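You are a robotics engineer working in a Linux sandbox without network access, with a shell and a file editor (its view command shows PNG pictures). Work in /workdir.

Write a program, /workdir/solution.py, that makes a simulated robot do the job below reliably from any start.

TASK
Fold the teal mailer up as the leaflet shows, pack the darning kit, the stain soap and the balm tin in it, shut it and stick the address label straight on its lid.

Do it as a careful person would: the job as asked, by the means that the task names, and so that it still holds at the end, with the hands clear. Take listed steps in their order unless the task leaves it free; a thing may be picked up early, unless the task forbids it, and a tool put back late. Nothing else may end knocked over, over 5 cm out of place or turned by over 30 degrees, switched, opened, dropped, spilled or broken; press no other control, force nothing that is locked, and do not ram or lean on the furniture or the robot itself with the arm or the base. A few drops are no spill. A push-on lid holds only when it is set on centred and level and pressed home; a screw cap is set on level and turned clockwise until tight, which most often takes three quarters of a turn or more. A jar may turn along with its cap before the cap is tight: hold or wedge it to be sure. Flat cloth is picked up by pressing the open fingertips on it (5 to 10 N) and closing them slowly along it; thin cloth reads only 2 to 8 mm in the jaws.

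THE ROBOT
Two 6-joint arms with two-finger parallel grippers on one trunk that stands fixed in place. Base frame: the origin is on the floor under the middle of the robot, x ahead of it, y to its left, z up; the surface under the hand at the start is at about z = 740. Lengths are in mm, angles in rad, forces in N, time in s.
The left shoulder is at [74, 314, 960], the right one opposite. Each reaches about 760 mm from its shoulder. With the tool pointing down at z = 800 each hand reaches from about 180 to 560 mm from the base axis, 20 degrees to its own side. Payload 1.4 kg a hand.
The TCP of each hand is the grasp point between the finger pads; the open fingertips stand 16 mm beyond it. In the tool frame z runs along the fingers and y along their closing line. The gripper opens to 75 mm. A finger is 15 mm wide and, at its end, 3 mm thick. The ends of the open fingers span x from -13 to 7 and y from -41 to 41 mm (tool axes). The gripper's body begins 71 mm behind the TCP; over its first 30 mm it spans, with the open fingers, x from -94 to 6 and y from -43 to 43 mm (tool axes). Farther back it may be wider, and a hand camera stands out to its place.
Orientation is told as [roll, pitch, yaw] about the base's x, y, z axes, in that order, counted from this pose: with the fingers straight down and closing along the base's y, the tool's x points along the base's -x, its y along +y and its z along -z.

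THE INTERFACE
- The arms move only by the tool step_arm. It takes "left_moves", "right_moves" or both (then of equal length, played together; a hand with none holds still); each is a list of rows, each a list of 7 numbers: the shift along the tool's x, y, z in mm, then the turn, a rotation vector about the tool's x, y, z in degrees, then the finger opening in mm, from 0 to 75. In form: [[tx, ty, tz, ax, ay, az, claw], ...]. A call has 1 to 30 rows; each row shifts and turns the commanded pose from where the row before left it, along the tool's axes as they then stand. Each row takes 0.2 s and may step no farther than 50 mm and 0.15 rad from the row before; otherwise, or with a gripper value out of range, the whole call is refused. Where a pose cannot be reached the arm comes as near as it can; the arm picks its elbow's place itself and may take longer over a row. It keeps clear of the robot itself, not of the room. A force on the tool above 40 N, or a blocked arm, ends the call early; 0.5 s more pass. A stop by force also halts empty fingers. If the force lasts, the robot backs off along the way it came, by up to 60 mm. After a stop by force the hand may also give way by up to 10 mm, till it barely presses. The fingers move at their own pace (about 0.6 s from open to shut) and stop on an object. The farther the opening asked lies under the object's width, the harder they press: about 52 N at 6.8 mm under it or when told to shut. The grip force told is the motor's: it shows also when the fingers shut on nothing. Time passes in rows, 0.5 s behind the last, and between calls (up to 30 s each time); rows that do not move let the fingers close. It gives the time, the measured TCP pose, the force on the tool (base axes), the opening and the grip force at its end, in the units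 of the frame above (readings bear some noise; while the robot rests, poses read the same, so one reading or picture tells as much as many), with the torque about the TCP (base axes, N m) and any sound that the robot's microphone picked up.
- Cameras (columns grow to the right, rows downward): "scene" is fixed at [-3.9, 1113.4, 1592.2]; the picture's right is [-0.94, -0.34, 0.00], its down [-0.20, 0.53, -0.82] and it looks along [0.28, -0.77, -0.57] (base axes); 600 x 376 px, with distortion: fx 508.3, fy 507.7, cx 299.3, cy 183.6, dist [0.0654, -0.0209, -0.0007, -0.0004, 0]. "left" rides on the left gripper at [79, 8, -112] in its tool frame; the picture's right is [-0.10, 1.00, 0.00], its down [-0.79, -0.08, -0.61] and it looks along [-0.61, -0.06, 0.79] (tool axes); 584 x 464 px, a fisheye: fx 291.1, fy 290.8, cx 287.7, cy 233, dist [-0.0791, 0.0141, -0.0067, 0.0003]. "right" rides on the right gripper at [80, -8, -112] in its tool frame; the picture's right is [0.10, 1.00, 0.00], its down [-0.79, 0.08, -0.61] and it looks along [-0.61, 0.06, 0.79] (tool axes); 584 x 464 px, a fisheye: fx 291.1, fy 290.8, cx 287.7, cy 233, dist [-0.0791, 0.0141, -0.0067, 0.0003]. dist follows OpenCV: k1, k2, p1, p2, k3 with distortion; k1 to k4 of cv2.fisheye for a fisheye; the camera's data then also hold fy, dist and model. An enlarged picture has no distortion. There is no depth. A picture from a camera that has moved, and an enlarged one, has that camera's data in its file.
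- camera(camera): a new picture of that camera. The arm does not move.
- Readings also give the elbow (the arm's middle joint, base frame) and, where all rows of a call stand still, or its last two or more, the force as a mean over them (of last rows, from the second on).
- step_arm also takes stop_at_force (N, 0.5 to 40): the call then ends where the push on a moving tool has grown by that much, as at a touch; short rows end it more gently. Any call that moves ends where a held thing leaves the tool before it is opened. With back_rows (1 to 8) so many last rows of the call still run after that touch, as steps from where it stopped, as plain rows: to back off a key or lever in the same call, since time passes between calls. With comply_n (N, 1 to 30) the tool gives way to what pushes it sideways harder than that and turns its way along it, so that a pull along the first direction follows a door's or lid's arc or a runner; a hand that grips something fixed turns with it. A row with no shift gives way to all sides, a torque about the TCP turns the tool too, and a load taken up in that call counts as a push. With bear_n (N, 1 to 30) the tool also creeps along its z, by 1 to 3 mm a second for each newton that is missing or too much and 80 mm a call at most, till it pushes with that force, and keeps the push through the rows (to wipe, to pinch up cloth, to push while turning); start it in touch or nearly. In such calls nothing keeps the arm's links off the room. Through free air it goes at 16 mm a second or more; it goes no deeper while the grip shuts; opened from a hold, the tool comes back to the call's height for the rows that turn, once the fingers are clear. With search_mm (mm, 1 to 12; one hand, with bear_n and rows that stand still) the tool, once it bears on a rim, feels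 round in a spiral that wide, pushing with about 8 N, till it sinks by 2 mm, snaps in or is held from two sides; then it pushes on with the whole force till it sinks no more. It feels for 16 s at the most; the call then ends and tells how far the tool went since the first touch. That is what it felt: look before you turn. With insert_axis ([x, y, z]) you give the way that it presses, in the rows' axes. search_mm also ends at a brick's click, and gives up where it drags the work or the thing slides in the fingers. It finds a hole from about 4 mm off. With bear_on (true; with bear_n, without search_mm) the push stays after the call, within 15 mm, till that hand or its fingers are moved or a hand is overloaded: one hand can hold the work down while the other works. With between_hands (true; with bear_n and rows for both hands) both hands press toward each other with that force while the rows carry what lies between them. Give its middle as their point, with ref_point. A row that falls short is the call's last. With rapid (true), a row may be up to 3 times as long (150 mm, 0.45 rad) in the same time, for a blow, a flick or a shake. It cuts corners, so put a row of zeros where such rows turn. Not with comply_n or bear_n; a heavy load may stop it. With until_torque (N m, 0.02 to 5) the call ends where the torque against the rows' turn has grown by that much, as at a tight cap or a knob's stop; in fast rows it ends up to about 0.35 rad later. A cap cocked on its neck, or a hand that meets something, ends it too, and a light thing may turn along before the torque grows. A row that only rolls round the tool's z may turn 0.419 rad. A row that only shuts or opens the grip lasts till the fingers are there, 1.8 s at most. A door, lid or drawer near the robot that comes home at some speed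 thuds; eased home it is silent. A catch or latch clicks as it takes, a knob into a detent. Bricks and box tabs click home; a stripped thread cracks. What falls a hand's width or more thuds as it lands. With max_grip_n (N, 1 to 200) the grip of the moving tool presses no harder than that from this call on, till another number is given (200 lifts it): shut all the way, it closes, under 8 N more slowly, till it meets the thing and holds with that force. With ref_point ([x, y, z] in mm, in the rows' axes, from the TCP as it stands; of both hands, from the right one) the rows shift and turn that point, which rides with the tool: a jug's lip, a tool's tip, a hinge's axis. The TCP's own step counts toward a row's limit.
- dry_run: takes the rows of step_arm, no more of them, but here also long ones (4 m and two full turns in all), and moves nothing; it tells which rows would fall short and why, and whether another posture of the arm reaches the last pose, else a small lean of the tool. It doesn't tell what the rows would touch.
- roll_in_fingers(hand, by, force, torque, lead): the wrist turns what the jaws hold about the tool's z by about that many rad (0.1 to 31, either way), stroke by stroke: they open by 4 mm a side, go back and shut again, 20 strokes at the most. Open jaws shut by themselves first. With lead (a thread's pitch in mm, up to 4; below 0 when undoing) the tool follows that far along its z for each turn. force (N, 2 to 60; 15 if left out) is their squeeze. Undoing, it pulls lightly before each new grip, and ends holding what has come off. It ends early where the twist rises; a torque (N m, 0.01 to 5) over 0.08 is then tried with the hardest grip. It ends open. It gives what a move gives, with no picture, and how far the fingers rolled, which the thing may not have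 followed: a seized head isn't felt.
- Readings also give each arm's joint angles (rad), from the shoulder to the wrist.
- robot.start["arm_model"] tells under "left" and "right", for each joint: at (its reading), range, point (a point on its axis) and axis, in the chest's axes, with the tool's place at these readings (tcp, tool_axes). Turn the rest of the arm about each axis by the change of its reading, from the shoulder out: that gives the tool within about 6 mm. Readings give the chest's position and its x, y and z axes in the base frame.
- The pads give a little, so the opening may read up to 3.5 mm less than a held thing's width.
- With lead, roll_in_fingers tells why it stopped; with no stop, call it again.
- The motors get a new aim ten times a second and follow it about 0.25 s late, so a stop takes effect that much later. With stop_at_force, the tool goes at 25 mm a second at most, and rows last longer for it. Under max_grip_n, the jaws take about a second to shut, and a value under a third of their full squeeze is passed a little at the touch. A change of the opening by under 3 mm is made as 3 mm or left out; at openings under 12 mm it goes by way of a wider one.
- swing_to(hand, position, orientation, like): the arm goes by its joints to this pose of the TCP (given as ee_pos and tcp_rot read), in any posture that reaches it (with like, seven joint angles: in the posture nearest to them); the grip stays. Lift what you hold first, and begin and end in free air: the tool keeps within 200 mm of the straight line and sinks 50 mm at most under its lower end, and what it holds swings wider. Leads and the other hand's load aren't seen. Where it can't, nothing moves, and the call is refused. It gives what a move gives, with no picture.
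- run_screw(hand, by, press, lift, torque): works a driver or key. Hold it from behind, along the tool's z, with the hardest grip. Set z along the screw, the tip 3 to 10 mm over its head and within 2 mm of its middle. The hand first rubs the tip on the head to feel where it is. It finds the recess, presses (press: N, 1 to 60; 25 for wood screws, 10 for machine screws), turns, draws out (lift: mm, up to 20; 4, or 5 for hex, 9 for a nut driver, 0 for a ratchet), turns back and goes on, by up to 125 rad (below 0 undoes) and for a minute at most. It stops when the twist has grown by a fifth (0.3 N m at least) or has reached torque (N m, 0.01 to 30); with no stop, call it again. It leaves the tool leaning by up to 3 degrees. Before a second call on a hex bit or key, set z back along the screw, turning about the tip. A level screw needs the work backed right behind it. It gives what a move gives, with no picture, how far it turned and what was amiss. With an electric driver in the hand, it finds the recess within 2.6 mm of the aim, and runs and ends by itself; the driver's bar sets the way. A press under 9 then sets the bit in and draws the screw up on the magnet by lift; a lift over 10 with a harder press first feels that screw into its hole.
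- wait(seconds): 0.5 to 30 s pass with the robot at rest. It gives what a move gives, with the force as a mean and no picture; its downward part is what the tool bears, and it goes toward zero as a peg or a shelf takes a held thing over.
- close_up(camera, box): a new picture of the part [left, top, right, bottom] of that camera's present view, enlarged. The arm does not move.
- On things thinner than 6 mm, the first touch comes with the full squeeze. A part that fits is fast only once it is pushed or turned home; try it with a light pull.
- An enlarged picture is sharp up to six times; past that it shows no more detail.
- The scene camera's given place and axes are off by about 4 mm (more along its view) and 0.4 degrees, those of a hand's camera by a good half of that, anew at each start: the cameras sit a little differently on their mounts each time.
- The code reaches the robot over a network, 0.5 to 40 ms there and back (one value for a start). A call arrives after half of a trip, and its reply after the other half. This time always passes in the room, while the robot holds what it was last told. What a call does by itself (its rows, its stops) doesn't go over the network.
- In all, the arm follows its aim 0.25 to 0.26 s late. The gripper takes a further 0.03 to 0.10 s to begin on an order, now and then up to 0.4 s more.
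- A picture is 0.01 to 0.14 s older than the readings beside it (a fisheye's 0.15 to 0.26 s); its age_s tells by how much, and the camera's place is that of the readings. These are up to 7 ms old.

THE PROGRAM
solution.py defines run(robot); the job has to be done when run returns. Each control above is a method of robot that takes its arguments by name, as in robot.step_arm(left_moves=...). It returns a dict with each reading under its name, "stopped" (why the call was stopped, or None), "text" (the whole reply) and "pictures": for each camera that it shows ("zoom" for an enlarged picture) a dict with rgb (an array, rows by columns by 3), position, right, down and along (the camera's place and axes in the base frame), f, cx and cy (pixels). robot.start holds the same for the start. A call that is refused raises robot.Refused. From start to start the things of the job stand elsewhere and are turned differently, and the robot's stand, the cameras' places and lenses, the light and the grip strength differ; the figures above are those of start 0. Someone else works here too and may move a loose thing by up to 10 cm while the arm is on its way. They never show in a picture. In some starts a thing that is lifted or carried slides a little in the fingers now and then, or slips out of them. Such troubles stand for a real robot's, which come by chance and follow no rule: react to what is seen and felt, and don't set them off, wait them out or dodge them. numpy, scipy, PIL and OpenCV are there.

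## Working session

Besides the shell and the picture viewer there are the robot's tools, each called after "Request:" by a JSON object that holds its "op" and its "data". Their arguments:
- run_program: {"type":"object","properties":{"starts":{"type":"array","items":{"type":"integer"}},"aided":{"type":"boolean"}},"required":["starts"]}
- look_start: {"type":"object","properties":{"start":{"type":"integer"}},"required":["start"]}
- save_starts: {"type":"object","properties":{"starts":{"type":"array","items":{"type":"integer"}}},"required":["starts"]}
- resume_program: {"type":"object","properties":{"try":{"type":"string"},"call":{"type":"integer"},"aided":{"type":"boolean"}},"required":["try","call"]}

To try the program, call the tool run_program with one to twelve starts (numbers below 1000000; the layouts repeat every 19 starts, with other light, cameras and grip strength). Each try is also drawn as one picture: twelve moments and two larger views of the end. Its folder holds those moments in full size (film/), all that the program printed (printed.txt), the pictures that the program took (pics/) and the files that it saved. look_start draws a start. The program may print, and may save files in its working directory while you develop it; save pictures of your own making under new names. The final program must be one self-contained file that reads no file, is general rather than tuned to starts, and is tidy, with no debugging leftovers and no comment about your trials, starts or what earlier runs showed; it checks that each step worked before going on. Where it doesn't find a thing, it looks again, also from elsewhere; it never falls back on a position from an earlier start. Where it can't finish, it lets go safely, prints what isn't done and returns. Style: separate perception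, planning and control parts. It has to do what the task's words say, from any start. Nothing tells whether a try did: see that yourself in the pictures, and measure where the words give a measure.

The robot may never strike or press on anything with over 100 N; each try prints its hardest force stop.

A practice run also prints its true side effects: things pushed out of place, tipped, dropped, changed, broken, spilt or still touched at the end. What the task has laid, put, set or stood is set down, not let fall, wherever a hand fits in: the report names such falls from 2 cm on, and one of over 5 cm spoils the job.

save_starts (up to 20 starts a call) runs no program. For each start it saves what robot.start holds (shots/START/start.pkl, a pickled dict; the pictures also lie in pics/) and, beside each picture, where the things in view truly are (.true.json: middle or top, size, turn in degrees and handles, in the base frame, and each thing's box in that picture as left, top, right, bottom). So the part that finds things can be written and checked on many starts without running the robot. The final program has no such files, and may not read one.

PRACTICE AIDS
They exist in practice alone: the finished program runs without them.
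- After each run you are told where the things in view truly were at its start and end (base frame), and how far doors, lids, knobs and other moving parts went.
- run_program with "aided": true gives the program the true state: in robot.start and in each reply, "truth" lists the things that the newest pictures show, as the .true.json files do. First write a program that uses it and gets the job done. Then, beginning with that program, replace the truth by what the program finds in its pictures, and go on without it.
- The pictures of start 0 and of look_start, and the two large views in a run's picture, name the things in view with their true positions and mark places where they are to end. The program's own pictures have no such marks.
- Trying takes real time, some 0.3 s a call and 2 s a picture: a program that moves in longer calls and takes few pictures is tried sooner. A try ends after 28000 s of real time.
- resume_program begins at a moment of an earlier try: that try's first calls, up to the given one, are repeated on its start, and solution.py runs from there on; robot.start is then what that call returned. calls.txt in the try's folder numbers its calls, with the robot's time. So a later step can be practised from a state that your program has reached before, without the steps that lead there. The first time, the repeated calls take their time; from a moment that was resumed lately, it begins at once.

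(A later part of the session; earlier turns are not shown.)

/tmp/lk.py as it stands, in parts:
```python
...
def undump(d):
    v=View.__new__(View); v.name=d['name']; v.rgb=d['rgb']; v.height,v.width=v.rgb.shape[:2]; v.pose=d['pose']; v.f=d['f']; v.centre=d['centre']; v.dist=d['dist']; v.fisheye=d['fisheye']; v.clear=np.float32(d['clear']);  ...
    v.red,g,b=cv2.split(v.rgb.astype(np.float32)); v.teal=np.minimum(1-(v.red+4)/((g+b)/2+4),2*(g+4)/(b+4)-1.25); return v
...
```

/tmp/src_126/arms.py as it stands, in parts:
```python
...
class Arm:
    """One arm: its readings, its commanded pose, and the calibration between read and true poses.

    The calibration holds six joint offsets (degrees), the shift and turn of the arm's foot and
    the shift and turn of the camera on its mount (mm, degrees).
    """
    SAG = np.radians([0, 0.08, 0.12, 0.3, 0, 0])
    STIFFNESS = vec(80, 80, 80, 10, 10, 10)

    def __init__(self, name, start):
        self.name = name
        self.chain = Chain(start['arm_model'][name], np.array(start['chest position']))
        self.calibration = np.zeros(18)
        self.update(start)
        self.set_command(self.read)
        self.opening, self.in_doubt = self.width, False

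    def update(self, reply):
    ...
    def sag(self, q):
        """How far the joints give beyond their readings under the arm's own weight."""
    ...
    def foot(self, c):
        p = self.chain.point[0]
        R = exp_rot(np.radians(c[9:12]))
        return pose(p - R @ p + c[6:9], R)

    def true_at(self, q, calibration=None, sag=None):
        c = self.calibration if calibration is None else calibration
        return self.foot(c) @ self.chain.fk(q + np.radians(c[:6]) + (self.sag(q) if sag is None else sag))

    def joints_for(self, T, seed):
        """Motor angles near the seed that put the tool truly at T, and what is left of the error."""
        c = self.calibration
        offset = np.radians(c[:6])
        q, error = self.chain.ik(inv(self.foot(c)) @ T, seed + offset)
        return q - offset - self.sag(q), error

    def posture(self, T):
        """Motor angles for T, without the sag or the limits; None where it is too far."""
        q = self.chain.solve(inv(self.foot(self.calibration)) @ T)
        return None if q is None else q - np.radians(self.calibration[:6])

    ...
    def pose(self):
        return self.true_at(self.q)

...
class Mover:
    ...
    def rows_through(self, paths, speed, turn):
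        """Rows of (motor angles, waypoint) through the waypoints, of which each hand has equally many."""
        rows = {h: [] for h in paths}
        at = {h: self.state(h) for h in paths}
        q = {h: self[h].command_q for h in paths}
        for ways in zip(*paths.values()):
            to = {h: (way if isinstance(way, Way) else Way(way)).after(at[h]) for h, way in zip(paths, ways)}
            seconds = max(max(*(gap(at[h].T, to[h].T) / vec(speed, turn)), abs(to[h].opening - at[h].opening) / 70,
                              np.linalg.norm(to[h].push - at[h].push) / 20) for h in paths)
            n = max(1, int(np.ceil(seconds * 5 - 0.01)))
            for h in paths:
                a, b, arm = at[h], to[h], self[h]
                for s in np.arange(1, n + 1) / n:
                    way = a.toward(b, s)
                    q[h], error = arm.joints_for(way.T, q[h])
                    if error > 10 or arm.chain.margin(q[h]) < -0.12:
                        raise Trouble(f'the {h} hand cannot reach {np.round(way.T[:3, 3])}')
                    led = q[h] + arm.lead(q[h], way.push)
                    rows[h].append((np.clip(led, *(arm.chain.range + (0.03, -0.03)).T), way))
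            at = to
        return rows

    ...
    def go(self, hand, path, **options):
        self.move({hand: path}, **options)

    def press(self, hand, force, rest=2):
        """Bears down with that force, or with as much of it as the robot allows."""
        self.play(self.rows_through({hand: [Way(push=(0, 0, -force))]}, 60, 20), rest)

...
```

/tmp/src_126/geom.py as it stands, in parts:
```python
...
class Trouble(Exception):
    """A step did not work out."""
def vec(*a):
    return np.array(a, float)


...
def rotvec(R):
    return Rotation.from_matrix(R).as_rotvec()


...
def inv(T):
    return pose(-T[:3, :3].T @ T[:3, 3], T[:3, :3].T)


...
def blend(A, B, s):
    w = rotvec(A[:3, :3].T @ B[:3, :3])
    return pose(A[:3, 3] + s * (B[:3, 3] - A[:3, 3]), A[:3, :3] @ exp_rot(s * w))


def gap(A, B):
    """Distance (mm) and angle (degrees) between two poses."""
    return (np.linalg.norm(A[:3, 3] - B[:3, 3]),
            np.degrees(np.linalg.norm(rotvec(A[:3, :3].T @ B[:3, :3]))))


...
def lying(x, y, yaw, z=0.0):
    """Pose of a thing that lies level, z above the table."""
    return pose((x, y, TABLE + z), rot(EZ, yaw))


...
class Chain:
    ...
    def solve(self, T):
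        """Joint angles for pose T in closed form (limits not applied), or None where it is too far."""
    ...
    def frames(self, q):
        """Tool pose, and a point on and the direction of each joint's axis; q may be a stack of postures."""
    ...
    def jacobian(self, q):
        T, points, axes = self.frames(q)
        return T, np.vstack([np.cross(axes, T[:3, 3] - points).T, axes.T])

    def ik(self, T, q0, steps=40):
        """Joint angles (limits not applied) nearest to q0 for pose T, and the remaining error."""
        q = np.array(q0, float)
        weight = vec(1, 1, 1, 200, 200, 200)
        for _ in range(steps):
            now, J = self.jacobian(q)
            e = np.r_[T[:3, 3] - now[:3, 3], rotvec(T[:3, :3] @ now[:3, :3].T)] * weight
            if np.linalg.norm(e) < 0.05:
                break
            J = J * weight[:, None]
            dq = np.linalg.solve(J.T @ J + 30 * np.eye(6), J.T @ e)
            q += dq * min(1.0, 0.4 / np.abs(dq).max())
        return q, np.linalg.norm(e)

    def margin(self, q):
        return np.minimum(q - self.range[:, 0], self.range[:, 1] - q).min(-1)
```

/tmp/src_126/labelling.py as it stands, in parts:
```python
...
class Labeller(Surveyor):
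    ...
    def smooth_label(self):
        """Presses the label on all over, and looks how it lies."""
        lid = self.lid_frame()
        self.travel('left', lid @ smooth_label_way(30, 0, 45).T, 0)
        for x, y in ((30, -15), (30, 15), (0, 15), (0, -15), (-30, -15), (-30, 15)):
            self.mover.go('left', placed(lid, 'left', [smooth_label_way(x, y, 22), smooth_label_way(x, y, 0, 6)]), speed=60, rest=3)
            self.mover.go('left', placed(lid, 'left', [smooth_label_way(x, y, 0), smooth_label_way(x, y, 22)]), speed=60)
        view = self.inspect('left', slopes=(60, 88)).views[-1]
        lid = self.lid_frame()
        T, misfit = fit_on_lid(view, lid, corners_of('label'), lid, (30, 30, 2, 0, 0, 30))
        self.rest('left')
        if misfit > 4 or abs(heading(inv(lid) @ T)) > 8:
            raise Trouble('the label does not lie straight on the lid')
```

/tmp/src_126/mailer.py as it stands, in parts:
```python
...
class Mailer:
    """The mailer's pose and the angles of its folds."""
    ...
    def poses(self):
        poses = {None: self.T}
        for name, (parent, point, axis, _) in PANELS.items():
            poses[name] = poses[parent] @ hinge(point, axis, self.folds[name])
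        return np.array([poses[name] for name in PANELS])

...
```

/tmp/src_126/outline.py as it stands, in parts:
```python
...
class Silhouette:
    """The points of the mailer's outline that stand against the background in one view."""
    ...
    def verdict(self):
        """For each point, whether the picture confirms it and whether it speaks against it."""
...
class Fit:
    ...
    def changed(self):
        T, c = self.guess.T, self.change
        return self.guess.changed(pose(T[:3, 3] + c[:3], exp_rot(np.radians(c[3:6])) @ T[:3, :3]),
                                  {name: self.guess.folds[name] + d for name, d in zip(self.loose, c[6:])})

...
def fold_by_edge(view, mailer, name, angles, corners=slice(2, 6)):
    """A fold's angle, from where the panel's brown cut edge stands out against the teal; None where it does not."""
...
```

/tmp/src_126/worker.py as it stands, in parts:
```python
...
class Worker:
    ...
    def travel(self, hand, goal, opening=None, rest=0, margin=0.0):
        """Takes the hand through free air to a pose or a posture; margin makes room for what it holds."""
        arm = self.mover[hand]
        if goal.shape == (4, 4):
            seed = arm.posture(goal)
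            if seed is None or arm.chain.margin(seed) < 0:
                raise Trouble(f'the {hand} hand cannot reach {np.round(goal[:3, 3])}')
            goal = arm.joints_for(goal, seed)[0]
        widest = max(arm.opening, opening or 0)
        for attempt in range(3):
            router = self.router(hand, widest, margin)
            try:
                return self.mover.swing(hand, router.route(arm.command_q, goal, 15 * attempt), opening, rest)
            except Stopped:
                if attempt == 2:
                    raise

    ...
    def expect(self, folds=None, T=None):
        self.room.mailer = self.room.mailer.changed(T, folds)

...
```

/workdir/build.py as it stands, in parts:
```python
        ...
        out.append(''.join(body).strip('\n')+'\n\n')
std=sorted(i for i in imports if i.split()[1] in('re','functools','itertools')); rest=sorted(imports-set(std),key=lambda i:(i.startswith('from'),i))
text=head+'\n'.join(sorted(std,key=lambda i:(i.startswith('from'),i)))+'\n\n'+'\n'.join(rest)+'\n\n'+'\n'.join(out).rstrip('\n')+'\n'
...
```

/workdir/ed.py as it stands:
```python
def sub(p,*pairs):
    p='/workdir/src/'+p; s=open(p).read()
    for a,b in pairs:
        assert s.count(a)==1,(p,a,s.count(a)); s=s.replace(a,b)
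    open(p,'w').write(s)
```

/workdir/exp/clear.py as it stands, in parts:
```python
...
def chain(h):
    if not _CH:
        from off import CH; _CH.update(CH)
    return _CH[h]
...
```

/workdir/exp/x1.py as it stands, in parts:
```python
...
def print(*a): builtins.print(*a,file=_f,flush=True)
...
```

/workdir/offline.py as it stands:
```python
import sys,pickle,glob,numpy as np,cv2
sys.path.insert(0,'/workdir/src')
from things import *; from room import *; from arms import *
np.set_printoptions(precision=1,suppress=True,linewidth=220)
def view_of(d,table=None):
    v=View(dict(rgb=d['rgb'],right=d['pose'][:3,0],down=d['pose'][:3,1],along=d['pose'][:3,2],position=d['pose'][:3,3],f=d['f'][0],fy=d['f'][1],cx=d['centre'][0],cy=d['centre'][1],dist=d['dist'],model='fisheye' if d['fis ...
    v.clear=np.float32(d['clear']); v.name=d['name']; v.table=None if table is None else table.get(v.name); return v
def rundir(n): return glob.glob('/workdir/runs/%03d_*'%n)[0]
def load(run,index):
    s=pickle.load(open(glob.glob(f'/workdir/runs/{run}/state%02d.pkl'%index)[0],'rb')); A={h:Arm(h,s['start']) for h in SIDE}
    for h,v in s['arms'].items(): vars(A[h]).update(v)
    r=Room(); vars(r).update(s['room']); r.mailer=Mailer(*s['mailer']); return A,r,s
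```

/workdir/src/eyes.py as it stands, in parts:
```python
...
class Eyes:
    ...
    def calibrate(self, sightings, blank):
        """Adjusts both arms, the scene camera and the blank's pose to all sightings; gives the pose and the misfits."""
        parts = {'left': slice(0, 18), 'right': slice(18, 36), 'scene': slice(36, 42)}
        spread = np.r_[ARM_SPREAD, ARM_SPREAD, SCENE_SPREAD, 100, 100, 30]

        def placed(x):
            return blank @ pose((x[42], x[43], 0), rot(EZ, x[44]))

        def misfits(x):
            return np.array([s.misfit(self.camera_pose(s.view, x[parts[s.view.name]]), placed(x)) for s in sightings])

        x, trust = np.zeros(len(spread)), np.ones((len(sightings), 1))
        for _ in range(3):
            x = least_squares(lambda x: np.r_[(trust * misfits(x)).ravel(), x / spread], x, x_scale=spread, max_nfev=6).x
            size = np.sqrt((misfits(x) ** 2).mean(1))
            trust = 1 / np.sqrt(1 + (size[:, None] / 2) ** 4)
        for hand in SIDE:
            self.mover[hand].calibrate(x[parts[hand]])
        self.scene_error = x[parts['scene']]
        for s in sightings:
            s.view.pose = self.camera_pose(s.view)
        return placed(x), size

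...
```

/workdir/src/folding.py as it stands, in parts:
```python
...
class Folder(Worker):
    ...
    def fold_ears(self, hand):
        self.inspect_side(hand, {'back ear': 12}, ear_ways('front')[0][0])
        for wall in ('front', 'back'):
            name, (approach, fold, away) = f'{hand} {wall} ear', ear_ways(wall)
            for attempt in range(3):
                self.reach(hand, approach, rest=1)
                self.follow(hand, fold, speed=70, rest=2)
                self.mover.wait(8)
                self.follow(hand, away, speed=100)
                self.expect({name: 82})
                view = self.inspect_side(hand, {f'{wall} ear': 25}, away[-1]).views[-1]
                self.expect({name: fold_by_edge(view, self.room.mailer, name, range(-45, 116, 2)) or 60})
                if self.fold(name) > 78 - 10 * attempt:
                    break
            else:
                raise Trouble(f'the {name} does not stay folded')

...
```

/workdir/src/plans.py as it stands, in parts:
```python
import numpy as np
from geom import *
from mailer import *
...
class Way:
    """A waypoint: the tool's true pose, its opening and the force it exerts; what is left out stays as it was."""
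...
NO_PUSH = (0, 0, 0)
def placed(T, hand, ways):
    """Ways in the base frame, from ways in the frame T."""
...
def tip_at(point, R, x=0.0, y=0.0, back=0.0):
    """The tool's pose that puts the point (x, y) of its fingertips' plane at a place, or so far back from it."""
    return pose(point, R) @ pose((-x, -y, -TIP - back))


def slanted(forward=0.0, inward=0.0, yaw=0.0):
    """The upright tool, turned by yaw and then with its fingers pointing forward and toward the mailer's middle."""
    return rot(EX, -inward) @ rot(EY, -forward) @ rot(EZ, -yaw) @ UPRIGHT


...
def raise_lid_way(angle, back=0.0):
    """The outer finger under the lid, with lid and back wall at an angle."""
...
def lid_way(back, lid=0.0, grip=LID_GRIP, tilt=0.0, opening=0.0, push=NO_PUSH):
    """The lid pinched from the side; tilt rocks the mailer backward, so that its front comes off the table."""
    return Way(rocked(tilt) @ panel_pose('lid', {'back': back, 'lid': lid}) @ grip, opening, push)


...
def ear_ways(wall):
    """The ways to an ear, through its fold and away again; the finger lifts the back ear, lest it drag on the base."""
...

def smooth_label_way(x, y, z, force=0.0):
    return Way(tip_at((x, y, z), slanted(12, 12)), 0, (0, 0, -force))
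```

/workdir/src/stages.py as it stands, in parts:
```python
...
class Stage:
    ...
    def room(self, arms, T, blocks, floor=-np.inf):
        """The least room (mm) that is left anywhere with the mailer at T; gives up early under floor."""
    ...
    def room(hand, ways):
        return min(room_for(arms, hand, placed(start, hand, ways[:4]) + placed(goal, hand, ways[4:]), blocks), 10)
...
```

```bash
cd /workdir; cat > /tmp/e.py <<'E'
from ed import sub
sub('geom.py', ('''    def ik(self, T, q0, steps=40):
        """Joint angles (limits not applied) nearest to q0 for pose T, and the remaining error."""
        q = np.array(q0, float)
        weight = vec(1, 1, 1, 200, 200, 200)
        for _ in range(steps):
            now, J = self.jacobian(q)
            e = np.r_[T[:3, 3] - now[:3, 3], rotvec(T[:3, :3] @ now[:3, :3].T)] * weight
            if np.linalg.norm(e) < 0.05:
                break
            J = J * weight[:, None]
            dq = np.linalg.solve(J.T @ J + 30 * np.eye(6), J.T @ e)
            q += dq * min(1.0, 0.4 / np.abs(dq).max())
        return q, np.linalg.norm(e)
''', '''    def ik(self, T, q0, steps=40, limits=None):
        """Joint angles near q0 for pose T, and the remaining error; under limits, the place counts more than the turn."""
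        low, high, lever = (-np.inf, np.inf, 200) if limits is None else (*limits.T, 45)
        q, weight = np.clip(q0, low, high), vec(1, 1, 1, lever, lever, lever)
        for _ in range(steps):
            now, J = self.jacobian(q)
            e = np.r_[T[:3, 3] - now[:3, 3], rotvec(T[:3, :3] @ now[:3, :3].T)] * weight
            if np.linalg.norm(e) < 0.05:
                break
            J = J * weight[:, None]
            pull = J.T @ e
            J = J * ~((q <= low) & (pull < 0) | (q >= high) & (pull > 0))
            dq = np.linalg.solve(J.T @ J + 30 * np.eye(6), J.T @ e)
            q = np.clip(q + dq * min(1.0, 0.4 / (np.abs(dq).max() + 1e-9)), low, high)
        return q, np.linalg.norm(e)
'''))
sub('arms.py', ('''        """Motor angles near the seed that put the tool truly at T, and what is left of the error."""
        c = self.calibration
        offset = np.radians(c[:6])
        q, error = self.chain.ik(inv(self.foot(c)) @ T, seed + offset)
        return q - offset - self.sag(q), error
''', '''        """Motor angles near the seed that put the tool truly at T, or as near as the limits allow, and the error."""
        c = self.calibration
        offset, T = np.radians(c[:6]), inv(self.foot(c)) @ T
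        limits = self.limits + offset[:, None]
        q, error = self.chain.ik(T, seed + offset)
        if error > 1 or (q < limits[:, 0]).any() or (q > limits[:, 1]).any():
            q, error = self.chain.ik(T, seed + offset, limits=limits)
        return q - offset - self.sag(q), error
'''),
("""        self.calibration = np.zeros(18)
""", """        self.limits = self.chain.range + (0.04, -0.04)
        self.limits[2, 0] = self.STRETCHED
        self.calibration = np.zeros(18)
"""),
("""    STIFFNESS = vec(80, 80, 80, 10, 10, 10)
""", """    STIFFNESS = vec(80, 80, 80, 10, 10, 10)
    STRETCHED = 0.35
"""),
("if error > 10 or arm.chain.margin(q[h]) < -0.12:", "if error > 16:"))
sub('worker.py', ("""            if seed is None or arm.chain.margin(seed) < 0:
                raise Trouble(f'the {hand} hand cannot reach {np.round(goal[:3, 3])}')
            goal = arm.joints_for(goal, seed)[0]
""", """            q, error = arm.joints_for(goal, arm.command_q if seed is None else seed)
            if error > 12:
                raise Trouble(f'the {hand} hand cannot reach {np.round(goal[:3, 3])}')
            goal = q
"""))
E
PYTHONPATH=/workdir python3 /tmp/e.py; python3 - <<'E'
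import sys; sys.path.insert(0,'/workdir')
from offline import *; from stages import *
def show(a,T):
    q=a.command_q
    for X,Y in zip(T,T[1:]):
        for k in np.linspace(0,1,5)[1:]:
            G=blend(X,Y,k); q,e=a.joints_for(G,q); print(q,'e%.1f'%e,np.round(gap(G,a.true_at(q)),1))
def ld(*x):
    A,r,s=load(*x); return A['left'],r,s
np.set_printoptions(precision=2)
a,r,s=ld('126_start37',4);P=s['job']['places']
over=placed(r.mailer.T,'left',[lid_way(62,4)])+placed(P['upright']@pose((8,0,0)),'left',[lid_way(62,4)])
show(a,[a.aim]+[w.T for w in over])
a,r,s=ld('126_start36',3); T=[placed(r.mailer.T,'left',raise_lid_way(x)).T for x in (20,35,50)]; a.command_q=a.posture(T[0]); show(a,T)
a,r,s=ld('124_start8',6); T=[w.T for w in placed(lying(424,9,-6),'left',ear_ways('back')[0])]; a.command_q=a.posture(T[0]); show(a,T)
# reach vs elbow
for e in (0.1,0.2,0.25,0.3,0.35,0.4,0.5): 
    q=np.array([0,1.0,e,0,1.5,0]); P=a.chain.frames(q)[1]; print(e,np.linalg.norm(P[3]-P[1]).round(1),end='; ')
E
```

```text
[ 0.24  0.63  1.59  1.17  0.61 -1.61] e0.0 [0.1 0. ]
[ 0.24  0.76  1.39  1.33  0.62 -1.6 ] e0.0 [0.1 0. ]
[ 0.25  0.9   1.18  1.5   0.62 -1.58] e0.2 [0.1 0.3]
[ 0.25  0.95  1.1   1.5   0.62 -1.47] e34.5 [1.5 4.5]
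[ 0.21  1.02  0.98  1.5   0.59 -1.38] e15.1 [0.3 1.9]
[ 0.17  1.05  0.91  1.44  0.56 -1.25] e0.0 [0.1 0. ]
[ 0.14  1.02  0.97  1.24  0.55 -1.05] e0.0 [0.1 0. ]
[ 0.11  0.99  1.04  1.02  0.56 -0.83] e0.0 [0.1 0. ]
[-0.08  0.73  2.73 -1.43  0.76  0.78] e0.0 [0.1 0. ]
[-0.08  0.72  2.76 -1.5   0.75  0.74] e0.1 [0.1 0.1]
[-0.07  0.68  2.79 -1.5   0.74  0.69] e1.1 [0.1 1.4]
[-0.07  0.64  2.81 -1.5   0.72  0.64] e2.0 [0.1 2.5]
[-0.07  0.61  2.83 -1.5   0.7   0.57] e1.6 [0.1 2. ]
[-0.06  0.57  2.85 -1.5   0.67  0.5 ] e1.1 [0.1 1.4]
[-0.06  0.54  2.88 -1.5   0.65  0.44] e0.5 [0.  0.6]
[-0.05  0.49  2.9  -1.48  0.62  0.37] e0.0 [0.1 0. ]
[-0.12  1.15  1.03  0.92  0.67 -0.02] e0.0 [0.2 0.1]
[-0.09  1.24  0.89  0.93  0.67  0.03] e0.0 [0.2 0.1]
[-0.06  1.35  0.69  0.98  0.68  0.07] e0.0 [0.2 0.1]
[-0.04  1.54  0.34  1.11  0.68  0.12] e0.4 [4.7 0.7]
[-0.01  1.48  0.47  1.01  0.69  0.15] e0.0 [0.2 0. ]
[0.02 1.42 0.6  0.9  0.7  0.19] e0.0 [0.2 0. ]
[0.05 1.39 0.68 0.82 0.71 0.24] e0.0 [0.2 0. ]
[0.07 1.37 0.74 0.75 0.72 0.28] e0.0 [0.2 0. ]
0.1 514.9; 0.2 516.1; 0.25 516.2; 0.3 515.9; 0.35 515.4; 0.4 514.5; 0.5 511.8; 
```

```bash
cd /workdir; cat > /tmp/e.py <<'E'
from ed import sub
sub('geom.py', ('''            pull = J.T @ e
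            J = J * ~((q <= low) & (pull < 0) | (q >= high) & (pull > 0))
            dq = np.linalg.solve(J.T @ J + 30 * np.eye(6), J.T @ e)
''', '''            for _ in range(3):
                dq = np.linalg.solve(J.T @ J + 30 * np.eye(6), J.T @ e)
                stuck = (q <= low) & (dq < 0) | (q >= high) & (dq > 0)
                if not stuck.any():
                    break
                J = J * ~stuck
'''))
sub('arms.py', ("STRETCHED = 0.35", "STRETCHED = 0.45"))
E
PYTHONPATH=/workdir python3 /tmp/e.py; cat > /tmp/t1.py <<'E'
import sys; sys.path.insert(0,'/workdir')
from offline import *; from stages import *
def show(a,T):
    q=a.command_q
    for X,Y in zip(T,T[1:]):
        for k in np.linspace(0,1,5)[1:]:
            G=blend(X,Y,k); q,e=a.joints_for(G,q); print(q,'e%.1f'%e,np.round(gap(G,a.true_at(q)),1))
def ld(*x):
    A,r,s=load(*x); return A['left'],r,s
np.set_printoptions(precision=2)
a,r,s=ld('126_start37',4);P=s['job']['places']
over=placed(r.mailer.T,'left',[lid_way(62,4)])+placed(P['upright']@pose((8,0,0)),'left',[lid_way(62,4)])
show(a,[a.aim]+[w.T for w in over])
a,r,s=ld('124_start8',6); T=[w.T for w in placed(lying(434,9,-6),'left',ear_ways('back')[0])]; a.command_q=a.posture(T[0]); show(a,T)
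E
python3 /tmp/t1.py
```

```text
[ 0.24  0.63  1.59  1.17  0.61 -1.61] e0.0 [0.1 0. ]
[ 0.24  0.76  1.39  1.33  0.62 -1.6 ] e0.0 [0.1 0. ]
[ 0.25  0.9   1.18  1.5   0.62 -1.58] e0.2 [0.1 0.3]
[ 0.25  0.96  1.09  1.5   0.62 -1.47] e3.6 [0.3 4.6]
[ 0.21  1.02  0.98  1.5   0.59 -1.38] e1.5 [0.1 1.9]
[ 0.17  1.05  0.91  1.44  0.56 -1.25] e0.0 [0.1 0. ]
[ 0.14  1.02  0.97  1.24  0.55 -1.05] e0.0 [0.1 0. ]
[ 0.11  0.99  1.04  1.02  0.56 -0.83] e0.0 [0.1 0. ]
[-0.11  1.2   0.93  0.97  0.67 -0.02] e0.0 [0.2 0.1]
[-0.09  1.3   0.75  1.    0.67  0.03] e0.0 [0.2 0.1]
[-0.06  1.46  0.46  1.1   0.68  0.07] e0.0 [0.2 0.1]
[-0.04  1.49  0.44  0.98  0.69  0.17] e2.3 [0.2 2.9]
[-0.01  1.5   0.44  0.97  0.7   0.19] e1.4 [0.2 1.8]
[0.02 1.5  0.44 0.96 0.7  0.21] e0.7 [0.1 0.9]
[0.04 1.51 0.44 0.94 0.71 0.24] e0.0 [0.2 0.1]
[0.07 1.46 0.55 0.85 0.71 0.28] e0.0 [0.2 0. ]
```

```bash
cd /workdir; cat >> src/outline.py <<'E'


def ear_angle(view, mailer, name):
    """An ear's angle by its cut edge; else by whether it stands out of the outline, with 70 where it does not."""
    def agreement(angle):
        hit, miss = Silhouette(view, mailer.changed(folds={name: angle}).poses()).verdict()
        return hit.sum() - miss.sum() + 4 * (angle > 0)

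    angle = fold_by_edge(view, mailer, name, range(-45, 116, 2))
    return max((70, -5, -20, -35), key=agreement) if angle is None else angle
E
cat > /tmp/e.py <<'E'
from ed import sub
sub('folding.py', ("self.expect({name: fold_by_edge(view, self.room.mailer, name, range(-45, 116, 2)) or 60})", "self.expect({name: ear_angle(view, self.room.mailer, name)})"))
sub('labelling.py', ("""            self.mover.go('left', placed(lid, 'left', [smooth_label_way(x, y, 22), smooth_label_way(x, y, 0, 6)]), speed=60, rest=3)
            self.mover.go('left', placed(lid, 'left', [smooth_label_way(x, y, 0), smooth_label_way(x, y, 22)]), speed=60)
""", """            above, near, on = placed(lid, 'left', [smooth_label_way(x, y, z) for z in (22, 8, 0)])
            self.mover.go('left', [above, near], speed=60)
            with suppress(Stopped):
                self.mover.go('left', on, speed=20)
                self.mover.press('left', 6, rest=3)
            self.mover.go('left', [Way(push=NO_PUSH), above], speed=60)
"""), ("import numpy as np\n", "from contextlib import suppress\nimport numpy as np\n"))
sub('plans.py', ("""def smooth_label_way(x, y, z, force=0.0):
    return Way(tip_at((x, y, z), slanted(12, 12)), 0, (0, 0, -force))""", """def smooth_label_way(x, y, z):
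    return Way(tip_at((x, y, z), slanted(12, 12)), 0)"""))
E
PYTHONPATH=/workdir python3 /tmp/e.py; sed -i "s/in('re','functools','itertools')/in('re','functools','itertools','contextlib')/" build.py
python3 - <<'E'
import sys,glob; sys.path.insert(0,'/workdir')
from lk import *
from outline import *
for f in ['runs/126_start27/look%d.pkl'%k for k in (214,221,228,235)]+sorted(glob.glob('runs/124_start11/look*.pkl'))[8:20]:
    d=pickle.load(open(f,'rb')); n=[k for k in d['loose'] if 'ear' in k and d['loose'][k]>20]
    if n:
        v=undump(d['views'][-1]); m=Mailer(*d['fit']); print(f,n,ear_angle(v,m,n[0]),d['truth'][1].get(n[0]))
E
python3 build.py dev
```

```text
runs/126_start27/look214.pkl ['right front ear'] 107 None
runs/126_start27/look221.pkl ['right back ear'] -35 None
runs/126_start27/look228.pkl ['right back ear'] -5 None
runs/126_start27/look235.pkl ['right back ear'] -5 None
runs/124_start11/look136.pkl ['left front ear'] 93 90.8
runs/124_start11/look143.pkl ['left back ear'] 91 90.3
runs/124_start11/look187.pkl ['right front ear'] 107 None
runs/124_start11/look194.pkl ['right back ear'] 70 None
runs/124_start11/look201.pkl ['right back ear'] 113 None
2844 lines
```

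Request:
{"op": "run_program", "data": {"starts": [46,55,56,22,25,26], "aided": true}}

```text
start 46: the program ran to its end; ended at 1009 s after 462 calls; force stops 0; side effects: none; picture: runs/128_start46/film.png
truly, at the start (base frame, mm): teal mailer middle [375.0, 11.0, 741.0], turned -107.0 degrees; darning kit middle [364.0, 318.0, 748.0], turned -55.0 degrees; teal mailer inside top [379.0, 10.0, 743.0], turned -107.0 degrees; stain soap middle [547.0, 312.0, 748.0], turned -142.0 degrees; balm tin middle [652.0, 316.0, 748.0], turned 17.0 degrees; address label middle [439.0, -367.0, 815.0], turned -68.0 degrees; label feeder middle [474.0, -353.0, 777.0], turned -68.0 degrees; teal mailer left front ear middle [320.0, 162.0, 741.0], turned to -0.0 degrees (shut 90.0, open 0.0); teal mailer left inner wall middle [437.0, 213.0, 741.0], turned to 0.0 degrees (shut 90.0, open 0.0); teal mailer left wall top middle [426.0, 178.0, 741.0], turned to 0.0 degrees (shut 90.0, open 0.0); teal mailer left outer wall middle [415.0, 142.0, 741.0], turned to 0.0 degrees (shut 90.0, open 0.0); teal mailer front wall middle [281.0, 39.0, 741.0], turned to 0.0 degrees (shut 90.0, open 0.0); teal mailer left back ear middle [505.0, 105.0, 741.0], turned to 0.0 degrees (shut 90.0, open 0.0); teal mailer right inner wall middle [313.0, -192.0, 741.0], turned to 0.0 degrees (shut 90.0, open 0.0); teal mailer right wall top middle [324.0, -157.0, 741.0], turned to 0.0 degrees (shut 90.0, open 0.0); teal mailer back wall middle [469.0, -18.0, 741.0], turned to -0.0 degrees (shut 90.0, open 0.0)
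truly, at the end (base frame, mm): teal mailer middle [391.0, 23.0, 741.0], turned -92.0 degrees; darning kit middle [394.0, 72.0, 751.0], turned -4.0 degrees; stain soap middle [393.0, -30.0, 751.0], turned -178.0 degrees; balm tin middle [398.0, 21.0, 751.0], turned -63.0 degrees; address label middle [389.0, 24.0, 809.0], turned -92.0 degrees; label feeder middle [474.0, -353.0, 777.0], turned -68.0 degrees; teal mailer left wall top middle [395.0, 123.0, 809.0], turned to 92.6 degrees (shut 90.0, open 0.0); teal mailer left front ear middle [359.0, 124.0, 775.0], turned to 89.6 degrees (shut 90.0, open 0.0); teal mailer left outer wall middle [395.0, 126.0, 776.0], turned to 89.6 degrees (shut 90.0, open 0.0); teal mailer left inner wall middle [395.0, 119.0, 776.0], turned to 86.7 degrees (shut 90.0, open 0.0); teal mailer left lid wing middle [395.0, 109.0, 782.0], turned to 102.5 degrees (shut 90.0, open 0.0); teal mailer left back ear middle [429.0, 122.0, 774.0], turned to 89.6 degrees (shut 90.0, open 0.0); teal mailer right wall top middle [388.0, -77.0, 809.0], turned to 91.9 degrees (shut 90.0, open 0.0); teal mailer right front ear middle [352.0, -76.0, 775.0], turned to 89.6 degrees (shut 90.0, open 0.0); teal mailer right outer wall middle [388.0, -81.0, 776.0], turned to 89.6 degrees (shut 90.0, open 0.0); teal mailer right inner wall middle [388.0, -73.0, 776.0], turned to 87.5 degrees (shut 90.0, open 0.0)
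truly, parts that move: teal mailer left front ear turns from 90 (shut) to 0 (open) degrees: -0 at the start, -0 to 156 on the way, 89.6 at the end; teal mailer left inner wall turns from 90 (shut) to 0 (open) degrees: 0 at the start, 0 to 110.4 on the way, 86.7 at the end; teal mailer left wall top turns from 90 (shut) to 0 (open) degrees: 0 at the start, 0 to 97.6 on the way, 92.6 at the end; teal mailer left outer wall turns from 90 (shut) to 0 (open) degrees: 0 at the start, -4.5 to 90.4 on the way, 89.6 at the end; teal mailer front wall turns from 90 (shut) to 0 (open) degrees: 0 at the start, 0 to 90.7 on the way, 89.4 at the end; teal mailer left back ear turns from 90 (shut) to 0 (open) degrees: 0 at the start, -76.3 to 156.3 on the way, 89.6 at the end; teal mailer right inner wall turns from 90 (shut) to 0 (open) degrees: 0 at the start, 0 to 110.9 on the way, 87.5 at the end; teal mailer right wall top turns from 90 (shut) to 0 (open) degrees: 0 at the start, 0 to 97.8 on the way, 91.9 at the end

start 55: the program ran to its end; ended at 969 s after 453 calls; force stops 0; side effects: none; picture: runs/128_start55/film.png
truly, at the start (base frame, mm): teal mailer middle [261.0, 33.0, 741.0], turned -65.0 degrees; darning kit middle [353.0, 478.0, 748.0], turned -140.0 degrees; teal mailer inside top [265.0, 34.0, 743.0], turned -65.0 degrees; stain soap middle [351.0, 321.0, 748.0], turned 84.0 degrees; balm tin middle [426.0, 351.0, 748.0], turned -6.0 degrees; address label middle [428.0, -316.0, 815.0], turned -58.0 degrees; teal mailer right outer wall middle [321.0, -91.0, 741.0], turned to 0.0 degrees (shut 90.0, open 0.0); teal mailer front wall middle [173.0, -9.0, 741.0], turned to 0.0 degrees (shut 90.0, open 0.0); teal mailer right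 front ear middle [230.0, -125.0, 741.0], turned to -0.0 degrees (shut 90.0, open 0.0); teal mailer right wall top middle [337.0, -125.0, 741.0], turned to 0.0 degrees (shut 90.0, open 0.0); teal mailer back wall middle [350.0, 75.0, 741.0], turned to -0.0 degrees (shut 90.0, open 0.0); teal mailer right back ear middle [404.0, -42.0, 741.0], turned to 0.0 degrees (shut 90.0, open 0.0); teal mailer right inner wall middle [353.0, -158.0, 741.0], turned to 0.0 degrees (shut 90.0, open 0.0); teal mailer left lid wing middle [387.0, 223.0, 741.0], turned to 0.0 degrees (shut 90.0, open 0.0); teal mailer left back ear middle [293.0, 190.0, 741.0], turned to 0.0 degrees (shut 90.0, open 0.0); teal mailer left outer wall middle [202.0, 157.0, 741.0], turned to 0.0 degrees (shut 90.0, open 0.0)
truly, at the end (base frame, mm): teal mailer middle [399.0, 32.0, 741.0], turned -94.0 degrees; teal mailer inside top [403.0, 32.0, 743.0], turned -94.0 degrees; stain soap middle [385.0, -24.0, 751.0], turned -10.0 degrees; balm tin middle [399.0, 20.0, 751.0], turned -83.0 degrees; address label middle [402.0, 25.0, 809.0], turned -96.0 degrees; label feeder middle [460.0, -295.0, 777.0], turned -58.0 degrees; teal mailer left wall top middle [406.0, 132.0, 810.0], turned to 89.8 degrees (shut 90.0, open 0.0); teal mailer left front ear middle [370.0, 134.0, 775.0], turned to 89.6 degrees (shut 90.0, open 0.0); teal mailer left outer wall middle [406.0, 136.0, 776.0], turned to 89.6 degrees (shut 90.0, open 0.0); teal mailer left inner wall middle [405.0, 128.0, 776.0], turned to 89.6 degrees (shut 90.0, open 0.0); teal mailer left lid wing middle [404.0, 108.0, 788.0], turned to 130.2 degrees (shut 90.0, open 0.0); teal mailer left back ear middle [440.0, 130.0, 774.0], turned to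 89.6 degrees (shut 90.0, open 0.0); teal mailer right wall top middle [393.0, -68.0, 809.0], turned to 91.7 degrees (shut 90.0, open 0.0); teal mailer right front ear middle [357.0, -65.0, 775.0], turned to 89.6 degrees (shut 90.0, open 0.0); teal mailer right outer wall middle [393.0, -71.0, 776.0], turned to 89.6 degrees (shut 90.0, open 0.0); teal mailer right inner wall middle [393.0, -64.0, 776.0], turned to 87.7 degrees (shut 90.0, open 0.0)
truly, parts that move: teal mailer right outer wall turns from 90 (shut) to 0 (open) degrees: 0 at the start, 0 to 90.4 on the way, 89.6 at the end; teal mailer front wall turns from 90 (shut) to 0 (open) degrees: 0 at the start, 0 to 89.8 on the way, 89.3 at the end; teal mailer right front ear turns from 90 (shut) to 0 (open) degrees: -0 at the start, -0 to 150.3 on the way, 89.6 at the end; teal mailer right wall top turns from 90 (shut) to 0 (open) degrees: 0 at the start, 0 to 97.6 on the way, 91.7 at the end; teal mailer back wall turns from 90 (shut) to 0 (open) degrees: -0 at the start, -0 to 161.9 on the way, 91.1 at the end; teal mailer right back ear turns from 90 (shut) to 0 (open) degrees: 0 at the start, -77.3 to 163 on the way, 89.9 at the end; teal mailer right inner wall turns from 90 (shut) to 0 (open) degrees: 0 at the start, 0 to 106.3 on the way, 87.7 at the end; teal mailer left lid wing turns from 90 (shut) to 0 (open) degrees: 0 at the start, -24.7 to 172 on the way, 130.2 at the end

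start 56: the program ran to its end; ended at 958 s after 453 calls; force stops 0; side effects: none; picture: runs/128_start56/film.png
truly, at the start (base frame, mm): teal mailer middle [269.0, 0.0, 741.0], turned -105.0 degrees; darning kit middle [356.0, 402.0, 748.0], turned 150.0 degrees; teal mailer inside top [273.0, -1.0, 743.0], turned -105.0 degrees; stain soap middle [291.0, 297.0, 748.0], turned 157.0 degrees; balm tin middle [416.0, 283.0, 748.0], turned 138.0 degrees; address label middle [296.0, -418.0, 815.0], turned -76.0 degrees; teal mailer left inner wall middle [324.0, 205.0, 741.0], turned to 0.0 degrees (shut 90.0, open 0.0); teal mailer left wall top middle [315.0, 169.0, 741.0], turned to 0.0 degrees (shut 90.0, open 0.0); teal mailer back wall middle [364.0, -25.0, 741.0], turned to -0.0 degrees (shut 90.0, open 0.0); teal mailer front wall middle [175.0, 26.0, 741.0], turned to 0.0 degrees (shut 90.0, open 0.0); teal mailer right outer wall middle [233.0, -132.0, 741.0], turned to 0.0 degrees (shut 90.0, open 0.0); teal mailer left outer wall middle [305.0, 133.0, 741.0], turned to 0.0 degrees (shut 90.0, open 0.0); teal mailer right back ear middle [328.0, -149.0, 741.0], turned to 0.0 degrees (shut 90.0, open 0.0); teal mailer right front ear middle [142.0, -98.0, 741.0], turned to -0.0 degrees (shut 90.0, open 0.0); teal mailer right wall top middle [223.0, -168.0, 741.0], turned to 0.0 degrees (shut 90.0, open 0.0); teal mailer left back ear middle [396.0, 99.0, 741.0], turned to 0.0 degrees (shut 90.0, open 0.0)
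truly, at the end (base frame, mm): teal mailer middle [398.0, 25.0, 741.0], turned -94.0 degrees; stain soap middle [392.0, -22.0, 751.0], turned 176.0 degrees; balm tin middle [403.0, 25.0, 751.0], turned 59.0 degrees; address label middle [402.0, 22.0, 809.0], turned -94.0 degrees; label feeder middle [333.0, -409.0, 777.0], turned -76.0 degrees; teal mailer left wall top middle [404.0, 125.0, 809.0], turned to 92.1 degrees (shut 90.0, open 0.0); teal mailer left front ear middle [369.0, 128.0, 775.0], turned to 89.6 degrees (shut 90.0, open 0.0); teal mailer left outer wall middle [405.0, 129.0, 776.0], turned to 89.6 degrees (shut 90.0, open 0.0); teal mailer left inner wall middle [404.0, 122.0, 776.0], turned to 87.3 degrees (shut 90.0, open 0.0); teal mailer left lid wing middle [404.0, 112.0, 782.0], turned to 102.5 degrees (shut 90.0, open 0.0); teal mailer right wall top middle [392.0, -75.0, 809.0], turned to 92.1 degrees (shut 90.0, open 0.0); teal mailer right front ear middle [357.0, -72.0, 775.0], turned to 89.7 degrees (shut 90.0, open 0.0); teal mailer right outer wall middle [392.0, -78.0, 776.0], turned to 89.6 degrees (shut 90.0, open 0.0); teal mailer right inner wall middle [392.0, -71.0, 776.0], turned to 87.3 degrees (shut 90.0, open 0.0); teal mailer right lid wing middle [394.0, -61.0, 782.0], turned to 103.2 degrees (shut 90.0, open 0.0); teal mailer right back ear middle [427.0, -76.0, 774.0], turned to 90.0 degrees (shut 90.0, open 0.0)
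truly, parts that move: teal mailer left inner wall turns from 90 (shut) to 0 (open) degrees: 0 at the start, 0 to 105 on the way, 87.3 at the end; teal mailer left wall top turns from 90 (shut) to 0 (open) degrees: 0 at the start, 0 to 98 on the way, 92.1 at the end; teal mailer back wall turns from 90 (shut) to 0 (open) degrees: -0 at the start, -0 to 161.8 on the way, 90.7 at the end; teal mailer front wall turns from 90 (shut) to 0 (open) degrees: 0 at the start, 0 to 91.9 on the way, 89.4 at the end; teal mailer right outer wall turns from 90 (shut) to 0 (open) degrees: 0 at the start, -0.9 to 90.4 on the way, 89.6 at the end; teal mailer left outer wall turns from 90 (shut) to 0 (open) degrees: 0 at the start, -4.2 to 90.4 on the way, 89.6 at the end; teal mailer right back ear turns from 90 (shut) to 0 (open) degrees: 0 at the start, -77.1 to 163 on the way, 90 at the end; teal mailer right front ear turns from 90 (shut) to 0 (open) degrees: -0 at the start, -0 to 152.2 on the way, 89.7 at the end

start 22: the program ran to its end; ended at 936 s after 442 calls; force stops 0; side effects: none; picture: runs/128_start22/film.png
truly, at the start (base frame, mm): teal mailer middle [234.0, -29.0, 741.0], turned -102.0 degrees; darning kit middle [418.0, 192.0, 748.0], turned -132.0 degrees; teal mailer inside top [238.0, -30.0, 743.0], turned -102.0 degrees; stain soap middle [255.0, 275.0, 748.0], turned -137.0 degrees; balm tin middle [379.0, 354.0, 748.0], turned 83.0 degrees; address label middle [465.0, -410.0, 815.0], turned -82.0 degrees; teal mailer right back ear middle [303.0, -175.0, 741.0], turned to 0.0 degrees (shut 90.0, open 0.0); teal mailer back wall middle [331.0, -49.0, 741.0], turned to -0.0 degrees (shut 90.0, open 0.0); teal mailer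 right lid wing middle [401.0, -184.0, 741.0], turned to 0.0 degrees (shut 90.0, open 0.0); teal mailer right outer wall middle [206.0, -163.0, 741.0], turned to 0.0 degrees (shut 90.0, open 0.0); teal mailer lid middle [425.0, -69.0, 741.0], turned to -0.0 degrees (shut 90.0, open 0.0); teal mailer right wall top middle [198.0, -200.0, 741.0], turned to 0.0 degrees (shut 90.0, open 0.0); teal mailer left inner wall middle [278.0, 178.0, 741.0], turned to 0.0 degrees (shut 90.0, open 0.0); teal mailer left wall top middle [270.0, 142.0, 741.0], turned to 0.0 degrees (shut 90.0, open 0.0); teal mailer left outer wall middle [263.0, 106.0, 741.0], turned to 0.0 degrees (shut 90.0, open 0.0); teal mailer right inner wall middle [191.0, -236.0, 741.0], turned to 0.0 degrees (shut 90.0, open 0.0)
truly, at the end (base frame, mm): teal mailer middle [402.0, 22.0, 741.0], turned -94.0 degrees; darning kit middle [404.0, 74.0, 751.0], turned 176.0 degrees; stain soap middle [389.0, -21.0, 751.0], turned 173.0 degrees; address label middle [404.0, 24.0, 809.0], turned -93.0 degrees; label feeder middle [503.0, -405.0, 777.0], turned -82.0 degrees; teal mailer left wall top middle [409.0, 122.0, 809.0], turned to 92.5 degrees (shut 90.0, open 0.0); teal mailer left outer wall middle [409.0, 126.0, 776.0], turned to 89.6 degrees (shut 90.0, open 0.0); teal mailer left inner wall middle [409.0, 118.0, 776.0], turned to 86.9 degrees (shut 90.0, open 0.0); teal mailer left lid wing middle [409.0, 109.0, 782.0], turned to 102.5 degrees (shut 90.0, open 0.0); teal mailer right wall top middle [396.0, -78.0, 809.0], turned to 92.5 degrees (shut 90.0, open 0.0); teal mailer right outer wall middle [395.0, -81.0, 776.0], turned to 89.6 degrees (shut 90.0, open 0.0); teal mailer right inner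 wall middle [396.0, -74.0, 776.0], turned to 86.9 degrees (shut 90.0, open 0.0); teal mailer right lid wing middle [397.0, -64.0, 782.0], turned to 103.2 degrees (shut 90.0, open 0.0); teal mailer right back ear middle [430.0, -80.0, 774.0], turned to 89.6 degrees (shut 90.0, open 0.0); teal mailer front wall middle [338.0, 27.0, 775.0], turned to 89.3 degrees (shut 90.0, open 0.0); teal mailer tuck flap middle [341.0, 26.0, 774.0], turned to 88.5 degrees (shut 90.0, open 0.0)
truly, parts that move: teal mailer right back ear turns from 90 (shut) to 0 (open) degrees: 0 at the start, -77.1 to 162.2 on the way, 89.6 at the end; teal mailer back wall turns from 90 (shut) to 0 (open) degrees: -0 at the start, -0 to 161.8 on the way, 91 at the end; teal mailer right lid wing turns from 90 (shut) to 0 (open) degrees: 0 at the start, 0 to 172 on the way, 103.2 at the end; teal mailer right outer wall turns from 90 (shut) to 0 (open) degrees: 0 at the start, -1.4 to 90.4 on the way, 89.6 at the end; teal mailer lid turns from 90 (shut) to 0 (open) degrees: -0 at the start, -7.5 to 91.1 on the way, 91.1 at the end; teal mailer right wall top turns from 90 (shut) to 0 (open) degrees: 0 at the start, 0 to 98 on the way, 92.5 at the end; teal mailer left inner wall turns from 90 (shut) to 0 (open) degrees: 0 at the start, 0 to 106.6 on the way, 86.9 at the end; teal mailer left wall top turns from 90 (shut) to 0 (open) degrees: 0 at the start, 0 to 97.7 on the way, 92.5 at the end

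start 25: the program ran to its end; ended at 920 s after 425 calls; force stops 0; side effects: none; picture: runs/128_start25/film.png
truly, at the start (base frame, mm): teal mailer middle [407.0, 39.0, 741.0], turned -109.0 degrees; darning kit middle [587.0, 355.0, 748.0], turned -155.0 degrees; teal mailer inside top [411.0, 38.0, 743.0], turned -109.0 degrees; stain soap middle [350.0, 295.0, 748.0], turned 171.0 degrees; balm tin middle [472.0, 412.0, 748.0], turned 39.0 degrees; address label middle [462.0, -426.0, 815.0], turned -117.0 degrees; label feeder middle [496.0, -443.0, 777.0], turned -117.0 degrees; teal mailer left front ear middle [359.0, 192.0, 741.0], turned to -0.0 degrees (shut 90.0, open 0.0); teal mailer right inner wall middle [337.0, -161.0, 741.0], turned to 0.0 degrees (shut 90.0, open 0.0); teal mailer left wall top middle [465.0, 204.0, 741.0], turned to 0.0 degrees (shut 90.0, open 0.0); teal mailer left outer wall middle [453.0, 169.0, 741.0], turned to 0.0 degrees (shut 90.0, open 0.0); teal mailer left inner wall middle [478.0, 239.0, 741.0], turned to 0.0 degrees (shut 90.0, open 0.0); teal mailer front wall middle [315.0, 71.0, 741.0], turned to 0.0 degrees (shut 90.0, open 0.0); teal mailer right wall top middle [350.0, -126.0, 741.0], turned to 0.0 degrees (shut 90.0, open 0.0); teal mailer right outer wall middle [362.0, -91.0, 741.0], turned to 0.0 degrees (shut 90.0, open 0.0); teal mailer left back ear middle [541.0, 128.0, 741.0], turned to 0.0 degrees (shut 90.0, open 0.0)
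truly, at the end (base frame, mm): teal mailer middle [396.0, 27.0, 741.0], turned -90.0 degrees; darning kit middle [396.0, 74.0, 751.0], turned 176.0 degrees; teal mailer inside top [400.0, 27.0, 743.0], turned -90.0 degrees; stain soap middle [399.0, -25.0, 751.0], turned -178.0 degrees; balm tin middle [403.0, 21.0, 751.0], turned -33.0 degrees; address label middle [396.0, 26.0, 809.0], turned -90.0 degrees; label feeder middle [496.0, -443.0, 777.0], turned -117.0 degrees; teal mailer left wall top middle [397.0, 127.0, 810.0], turned to 89.7 degrees (shut 90.0, open 0.0); teal mailer left front ear middle [361.0, 127.0, 775.0], turned to 89.6 degrees (shut 90.0, open 0.0); teal mailer left outer wall middle [397.0, 130.0, 776.0], turned to 89.6 degrees (shut 90.0, open 0.0); teal mailer left inner wall middle [397.0, 123.0, 776.0], turned to 89.7 degrees (shut 90.0, open 0.0); teal mailer left lid wing middle [397.0, 113.0, 782.0], turned to 102.4 degrees (shut 90.0, open 0.0); teal mailer right wall top middle [396.0, -73.0, 809.0], turned to 92.8 degrees (shut 90.0, open 0.0); teal mailer right front ear middle [360.0, -73.0, 775.0], turned to 89.6 degrees (shut 90.0, open 0.0); teal mailer right outer wall middle [396.0, -77.0, 776.0], turned to 89.6 degrees (shut 90.0, open 0.0); teal mailer right inner wall middle [396.0, -70.0, 776.0], turned to 86.6 degrees (shut 90.0, open 0.0)
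truly, parts that move: teal mailer left front ear turns from 90 (shut) to 0 (open) degrees: -0 at the start, -0 to 149.5 on the way, 89.6 at the end; teal mailer right inner wall turns from 90 (shut) to 0 (open) degrees: 0 at the start, 0 to 103.3 on the way, 86.6 at the end; teal mailer left wall top turns from 90 (shut) to 0 (open) degrees: 0 at the start, 0 to 97.7 on the way, 89.7 at the end; teal mailer left outer wall turns from 90 (shut) to 0 (open) degrees: 0 at the start, -0.1 to 90.4 on the way, 89.6 at the end; teal mailer left inner wall turns from 90 (shut) to 0 (open) degrees: 0 at the start, 0 to 110.2 on the way, 89.7 at the end; teal mailer front wall turns from 90 (shut) to 0 (open) degrees: 0 at the start, 0 to 89.5 on the way, 89.3 at the end; teal mailer right wall top turns from 90 (shut) to 0 (open) degrees: 0 at the start, 0 to 98.1 on the way, 92.8 at the end; teal mailer right outer wall turns from 90 (shut) to 0 (open) degrees: 0 at the start, 0 to 90.3 on the way, 89.6 at the end

start 26: the program ran to its end; ended at 876 s after 399 calls; force stops 0; side effects: cp label is still touched; picture: runs/128_start26/film.png
truly, at the start (base frame, mm): teal mailer middle [406.0, 30.0, 741.0], turned -70.0 degrees; darning kit middle [538.0, 412.0, 748.0], turned -142.0 degrees; teal mailer inside top [409.0, 32.0, 743.0], turned -70.0 degrees; stain soap middle [440.0, 423.0, 748.0], turned -103.0 degrees; balm tin middle [676.0, 329.0, 748.0], turned 122.0 degrees; address label middle [544.0, -217.0, 815.0], turned -110.0 degrees; teal mailer left inner wall middle [335.0, 230.0, 741.0], turned to 0.0 degrees (shut 90.0, open 0.0); teal mailer left wall top middle [347.0, 195.0, 741.0], turned to 0.0 degrees (shut 90.0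, open 0.0); teal mailer left outer wall middle [360.0, 160.0, 741.0], turned to 0.0 degrees (shut 90.0, open 0.0); teal mailer left back ear middle [454.0, 184.0, 741.0], turned to 0.0 degrees (shut 90.0, open 0.0); teal mailer left front ear middle [271.0, 119.0, 741.0], turned to -0.0 degrees (shut 90.0, open 0.0); teal mailer left lid wing middle [550.0, 206.0, 741.0], turned to 0.0 degrees (shut 90.0, open 0.0); teal mailer back wall middle [498.0, 63.0, 741.0], turned to -0.0 degrees (shut 90.0, open 0.0); teal mailer right front ear middle [357.0, -123.0, 741.0], turned to -0.0 degrees (shut 90.0, open 0.0); teal mailer right inner wall middle [476.0, -169.0, 741.0], turned to 0.0 degrees (shut 90.0, open 0.0); label feeder middle [579.0, -230.0, 777.0], turned -110.0 degrees
truly, at the end (base frame, mm): address label middle [282.0, -399.0, 922.0], turned -180.0 degrees; teal mailer left wall top middle [407.0, 125.0, 809.0], turned to 92.6 degrees (shut 90.0, open 0.0); teal mailer left outer wall middle [407.0, 128.0, 776.0], turned to 89.6 degrees (shut 90.0, open 0.0); teal mailer left inner wall middle [407.0, 121.0, 776.0], turned to 86.8 degrees (shut 90.0, open 0.0); teal mailer left lid wing middle [407.0, 111.0, 782.0], turned to 102.5 degrees (shut 90.0, open 0.0); teal mailer right wall top middle [390.0, -75.0, 809.0], turned to 92.9 degrees (shut 90.0, open 0.0); teal mailer right outer wall middle [390.0, -78.0, 776.0], turned to 89.6 degrees (shut 90.0, open 0.0); teal mailer right inner wall middle [390.0, -71.0, 776.0], turned to 86.5 degrees (shut 90.0, open 0.0); label feeder middle [579.0, -230.0, 777.0], turned -110.0 degrees; teal mailer right lid wing middle [392.0, -61.0, 782.0], turned to 103.2 degrees (shut 90.0, open 0.0); teal mailer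 front wall middle [334.0, 30.0, 775.0], turned to 89.3 degrees (shut 90.0, open 0.0); teal mailer tuck flap middle [338.0, 30.0, 774.0], turned to 88.3 degrees (shut 90.0, open 0.0); teal mailer lid middle [399.0, 25.0, 807.0], turned to 91.3 degrees (shut 90.0, open 0.0)
truly, parts that move: teal mailer left inner wall turns from 90 (shut) to 0 (open) degrees: 0 at the start, 0 to 102.5 on the way, 86.8 at the end; teal mailer left wall top turns from 90 (shut) to 0 (open) degrees: 0 at the start, 0 to 98.1 on the way, 92.6 at the end; teal mailer left outer wall turns from 90 (shut) to 0 (open) degrees: 0 at the start, -0.1 to 90.4 on the way, 89.6 at the end; teal mailer left back ear turns from 90 (shut) to 0 (open) degrees: 0 at the start, -77.5 to 146 on the way, 89.6 at the end; teal mailer left front ear turns from 90 (shut) to 0 (open) degrees: -0 at the start, -0 to 150.4 on the way, 89.6 at the end; teal mailer left lid wing turns from 90 (shut) to 0 (open) degrees: 0 at the start, -23.4 to 172 on the way, 102.5 at the end; teal mailer back wall turns from 90 (shut) to 0 (open) degrees: -0 at the start, -0 to 162 on the way, 90.8 at the end; teal mailer right front ear turns from 90 (shut) to 0 (open) degrees: -0 at the start, -0 to 139.7 on the way, 89.6 at the end
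```

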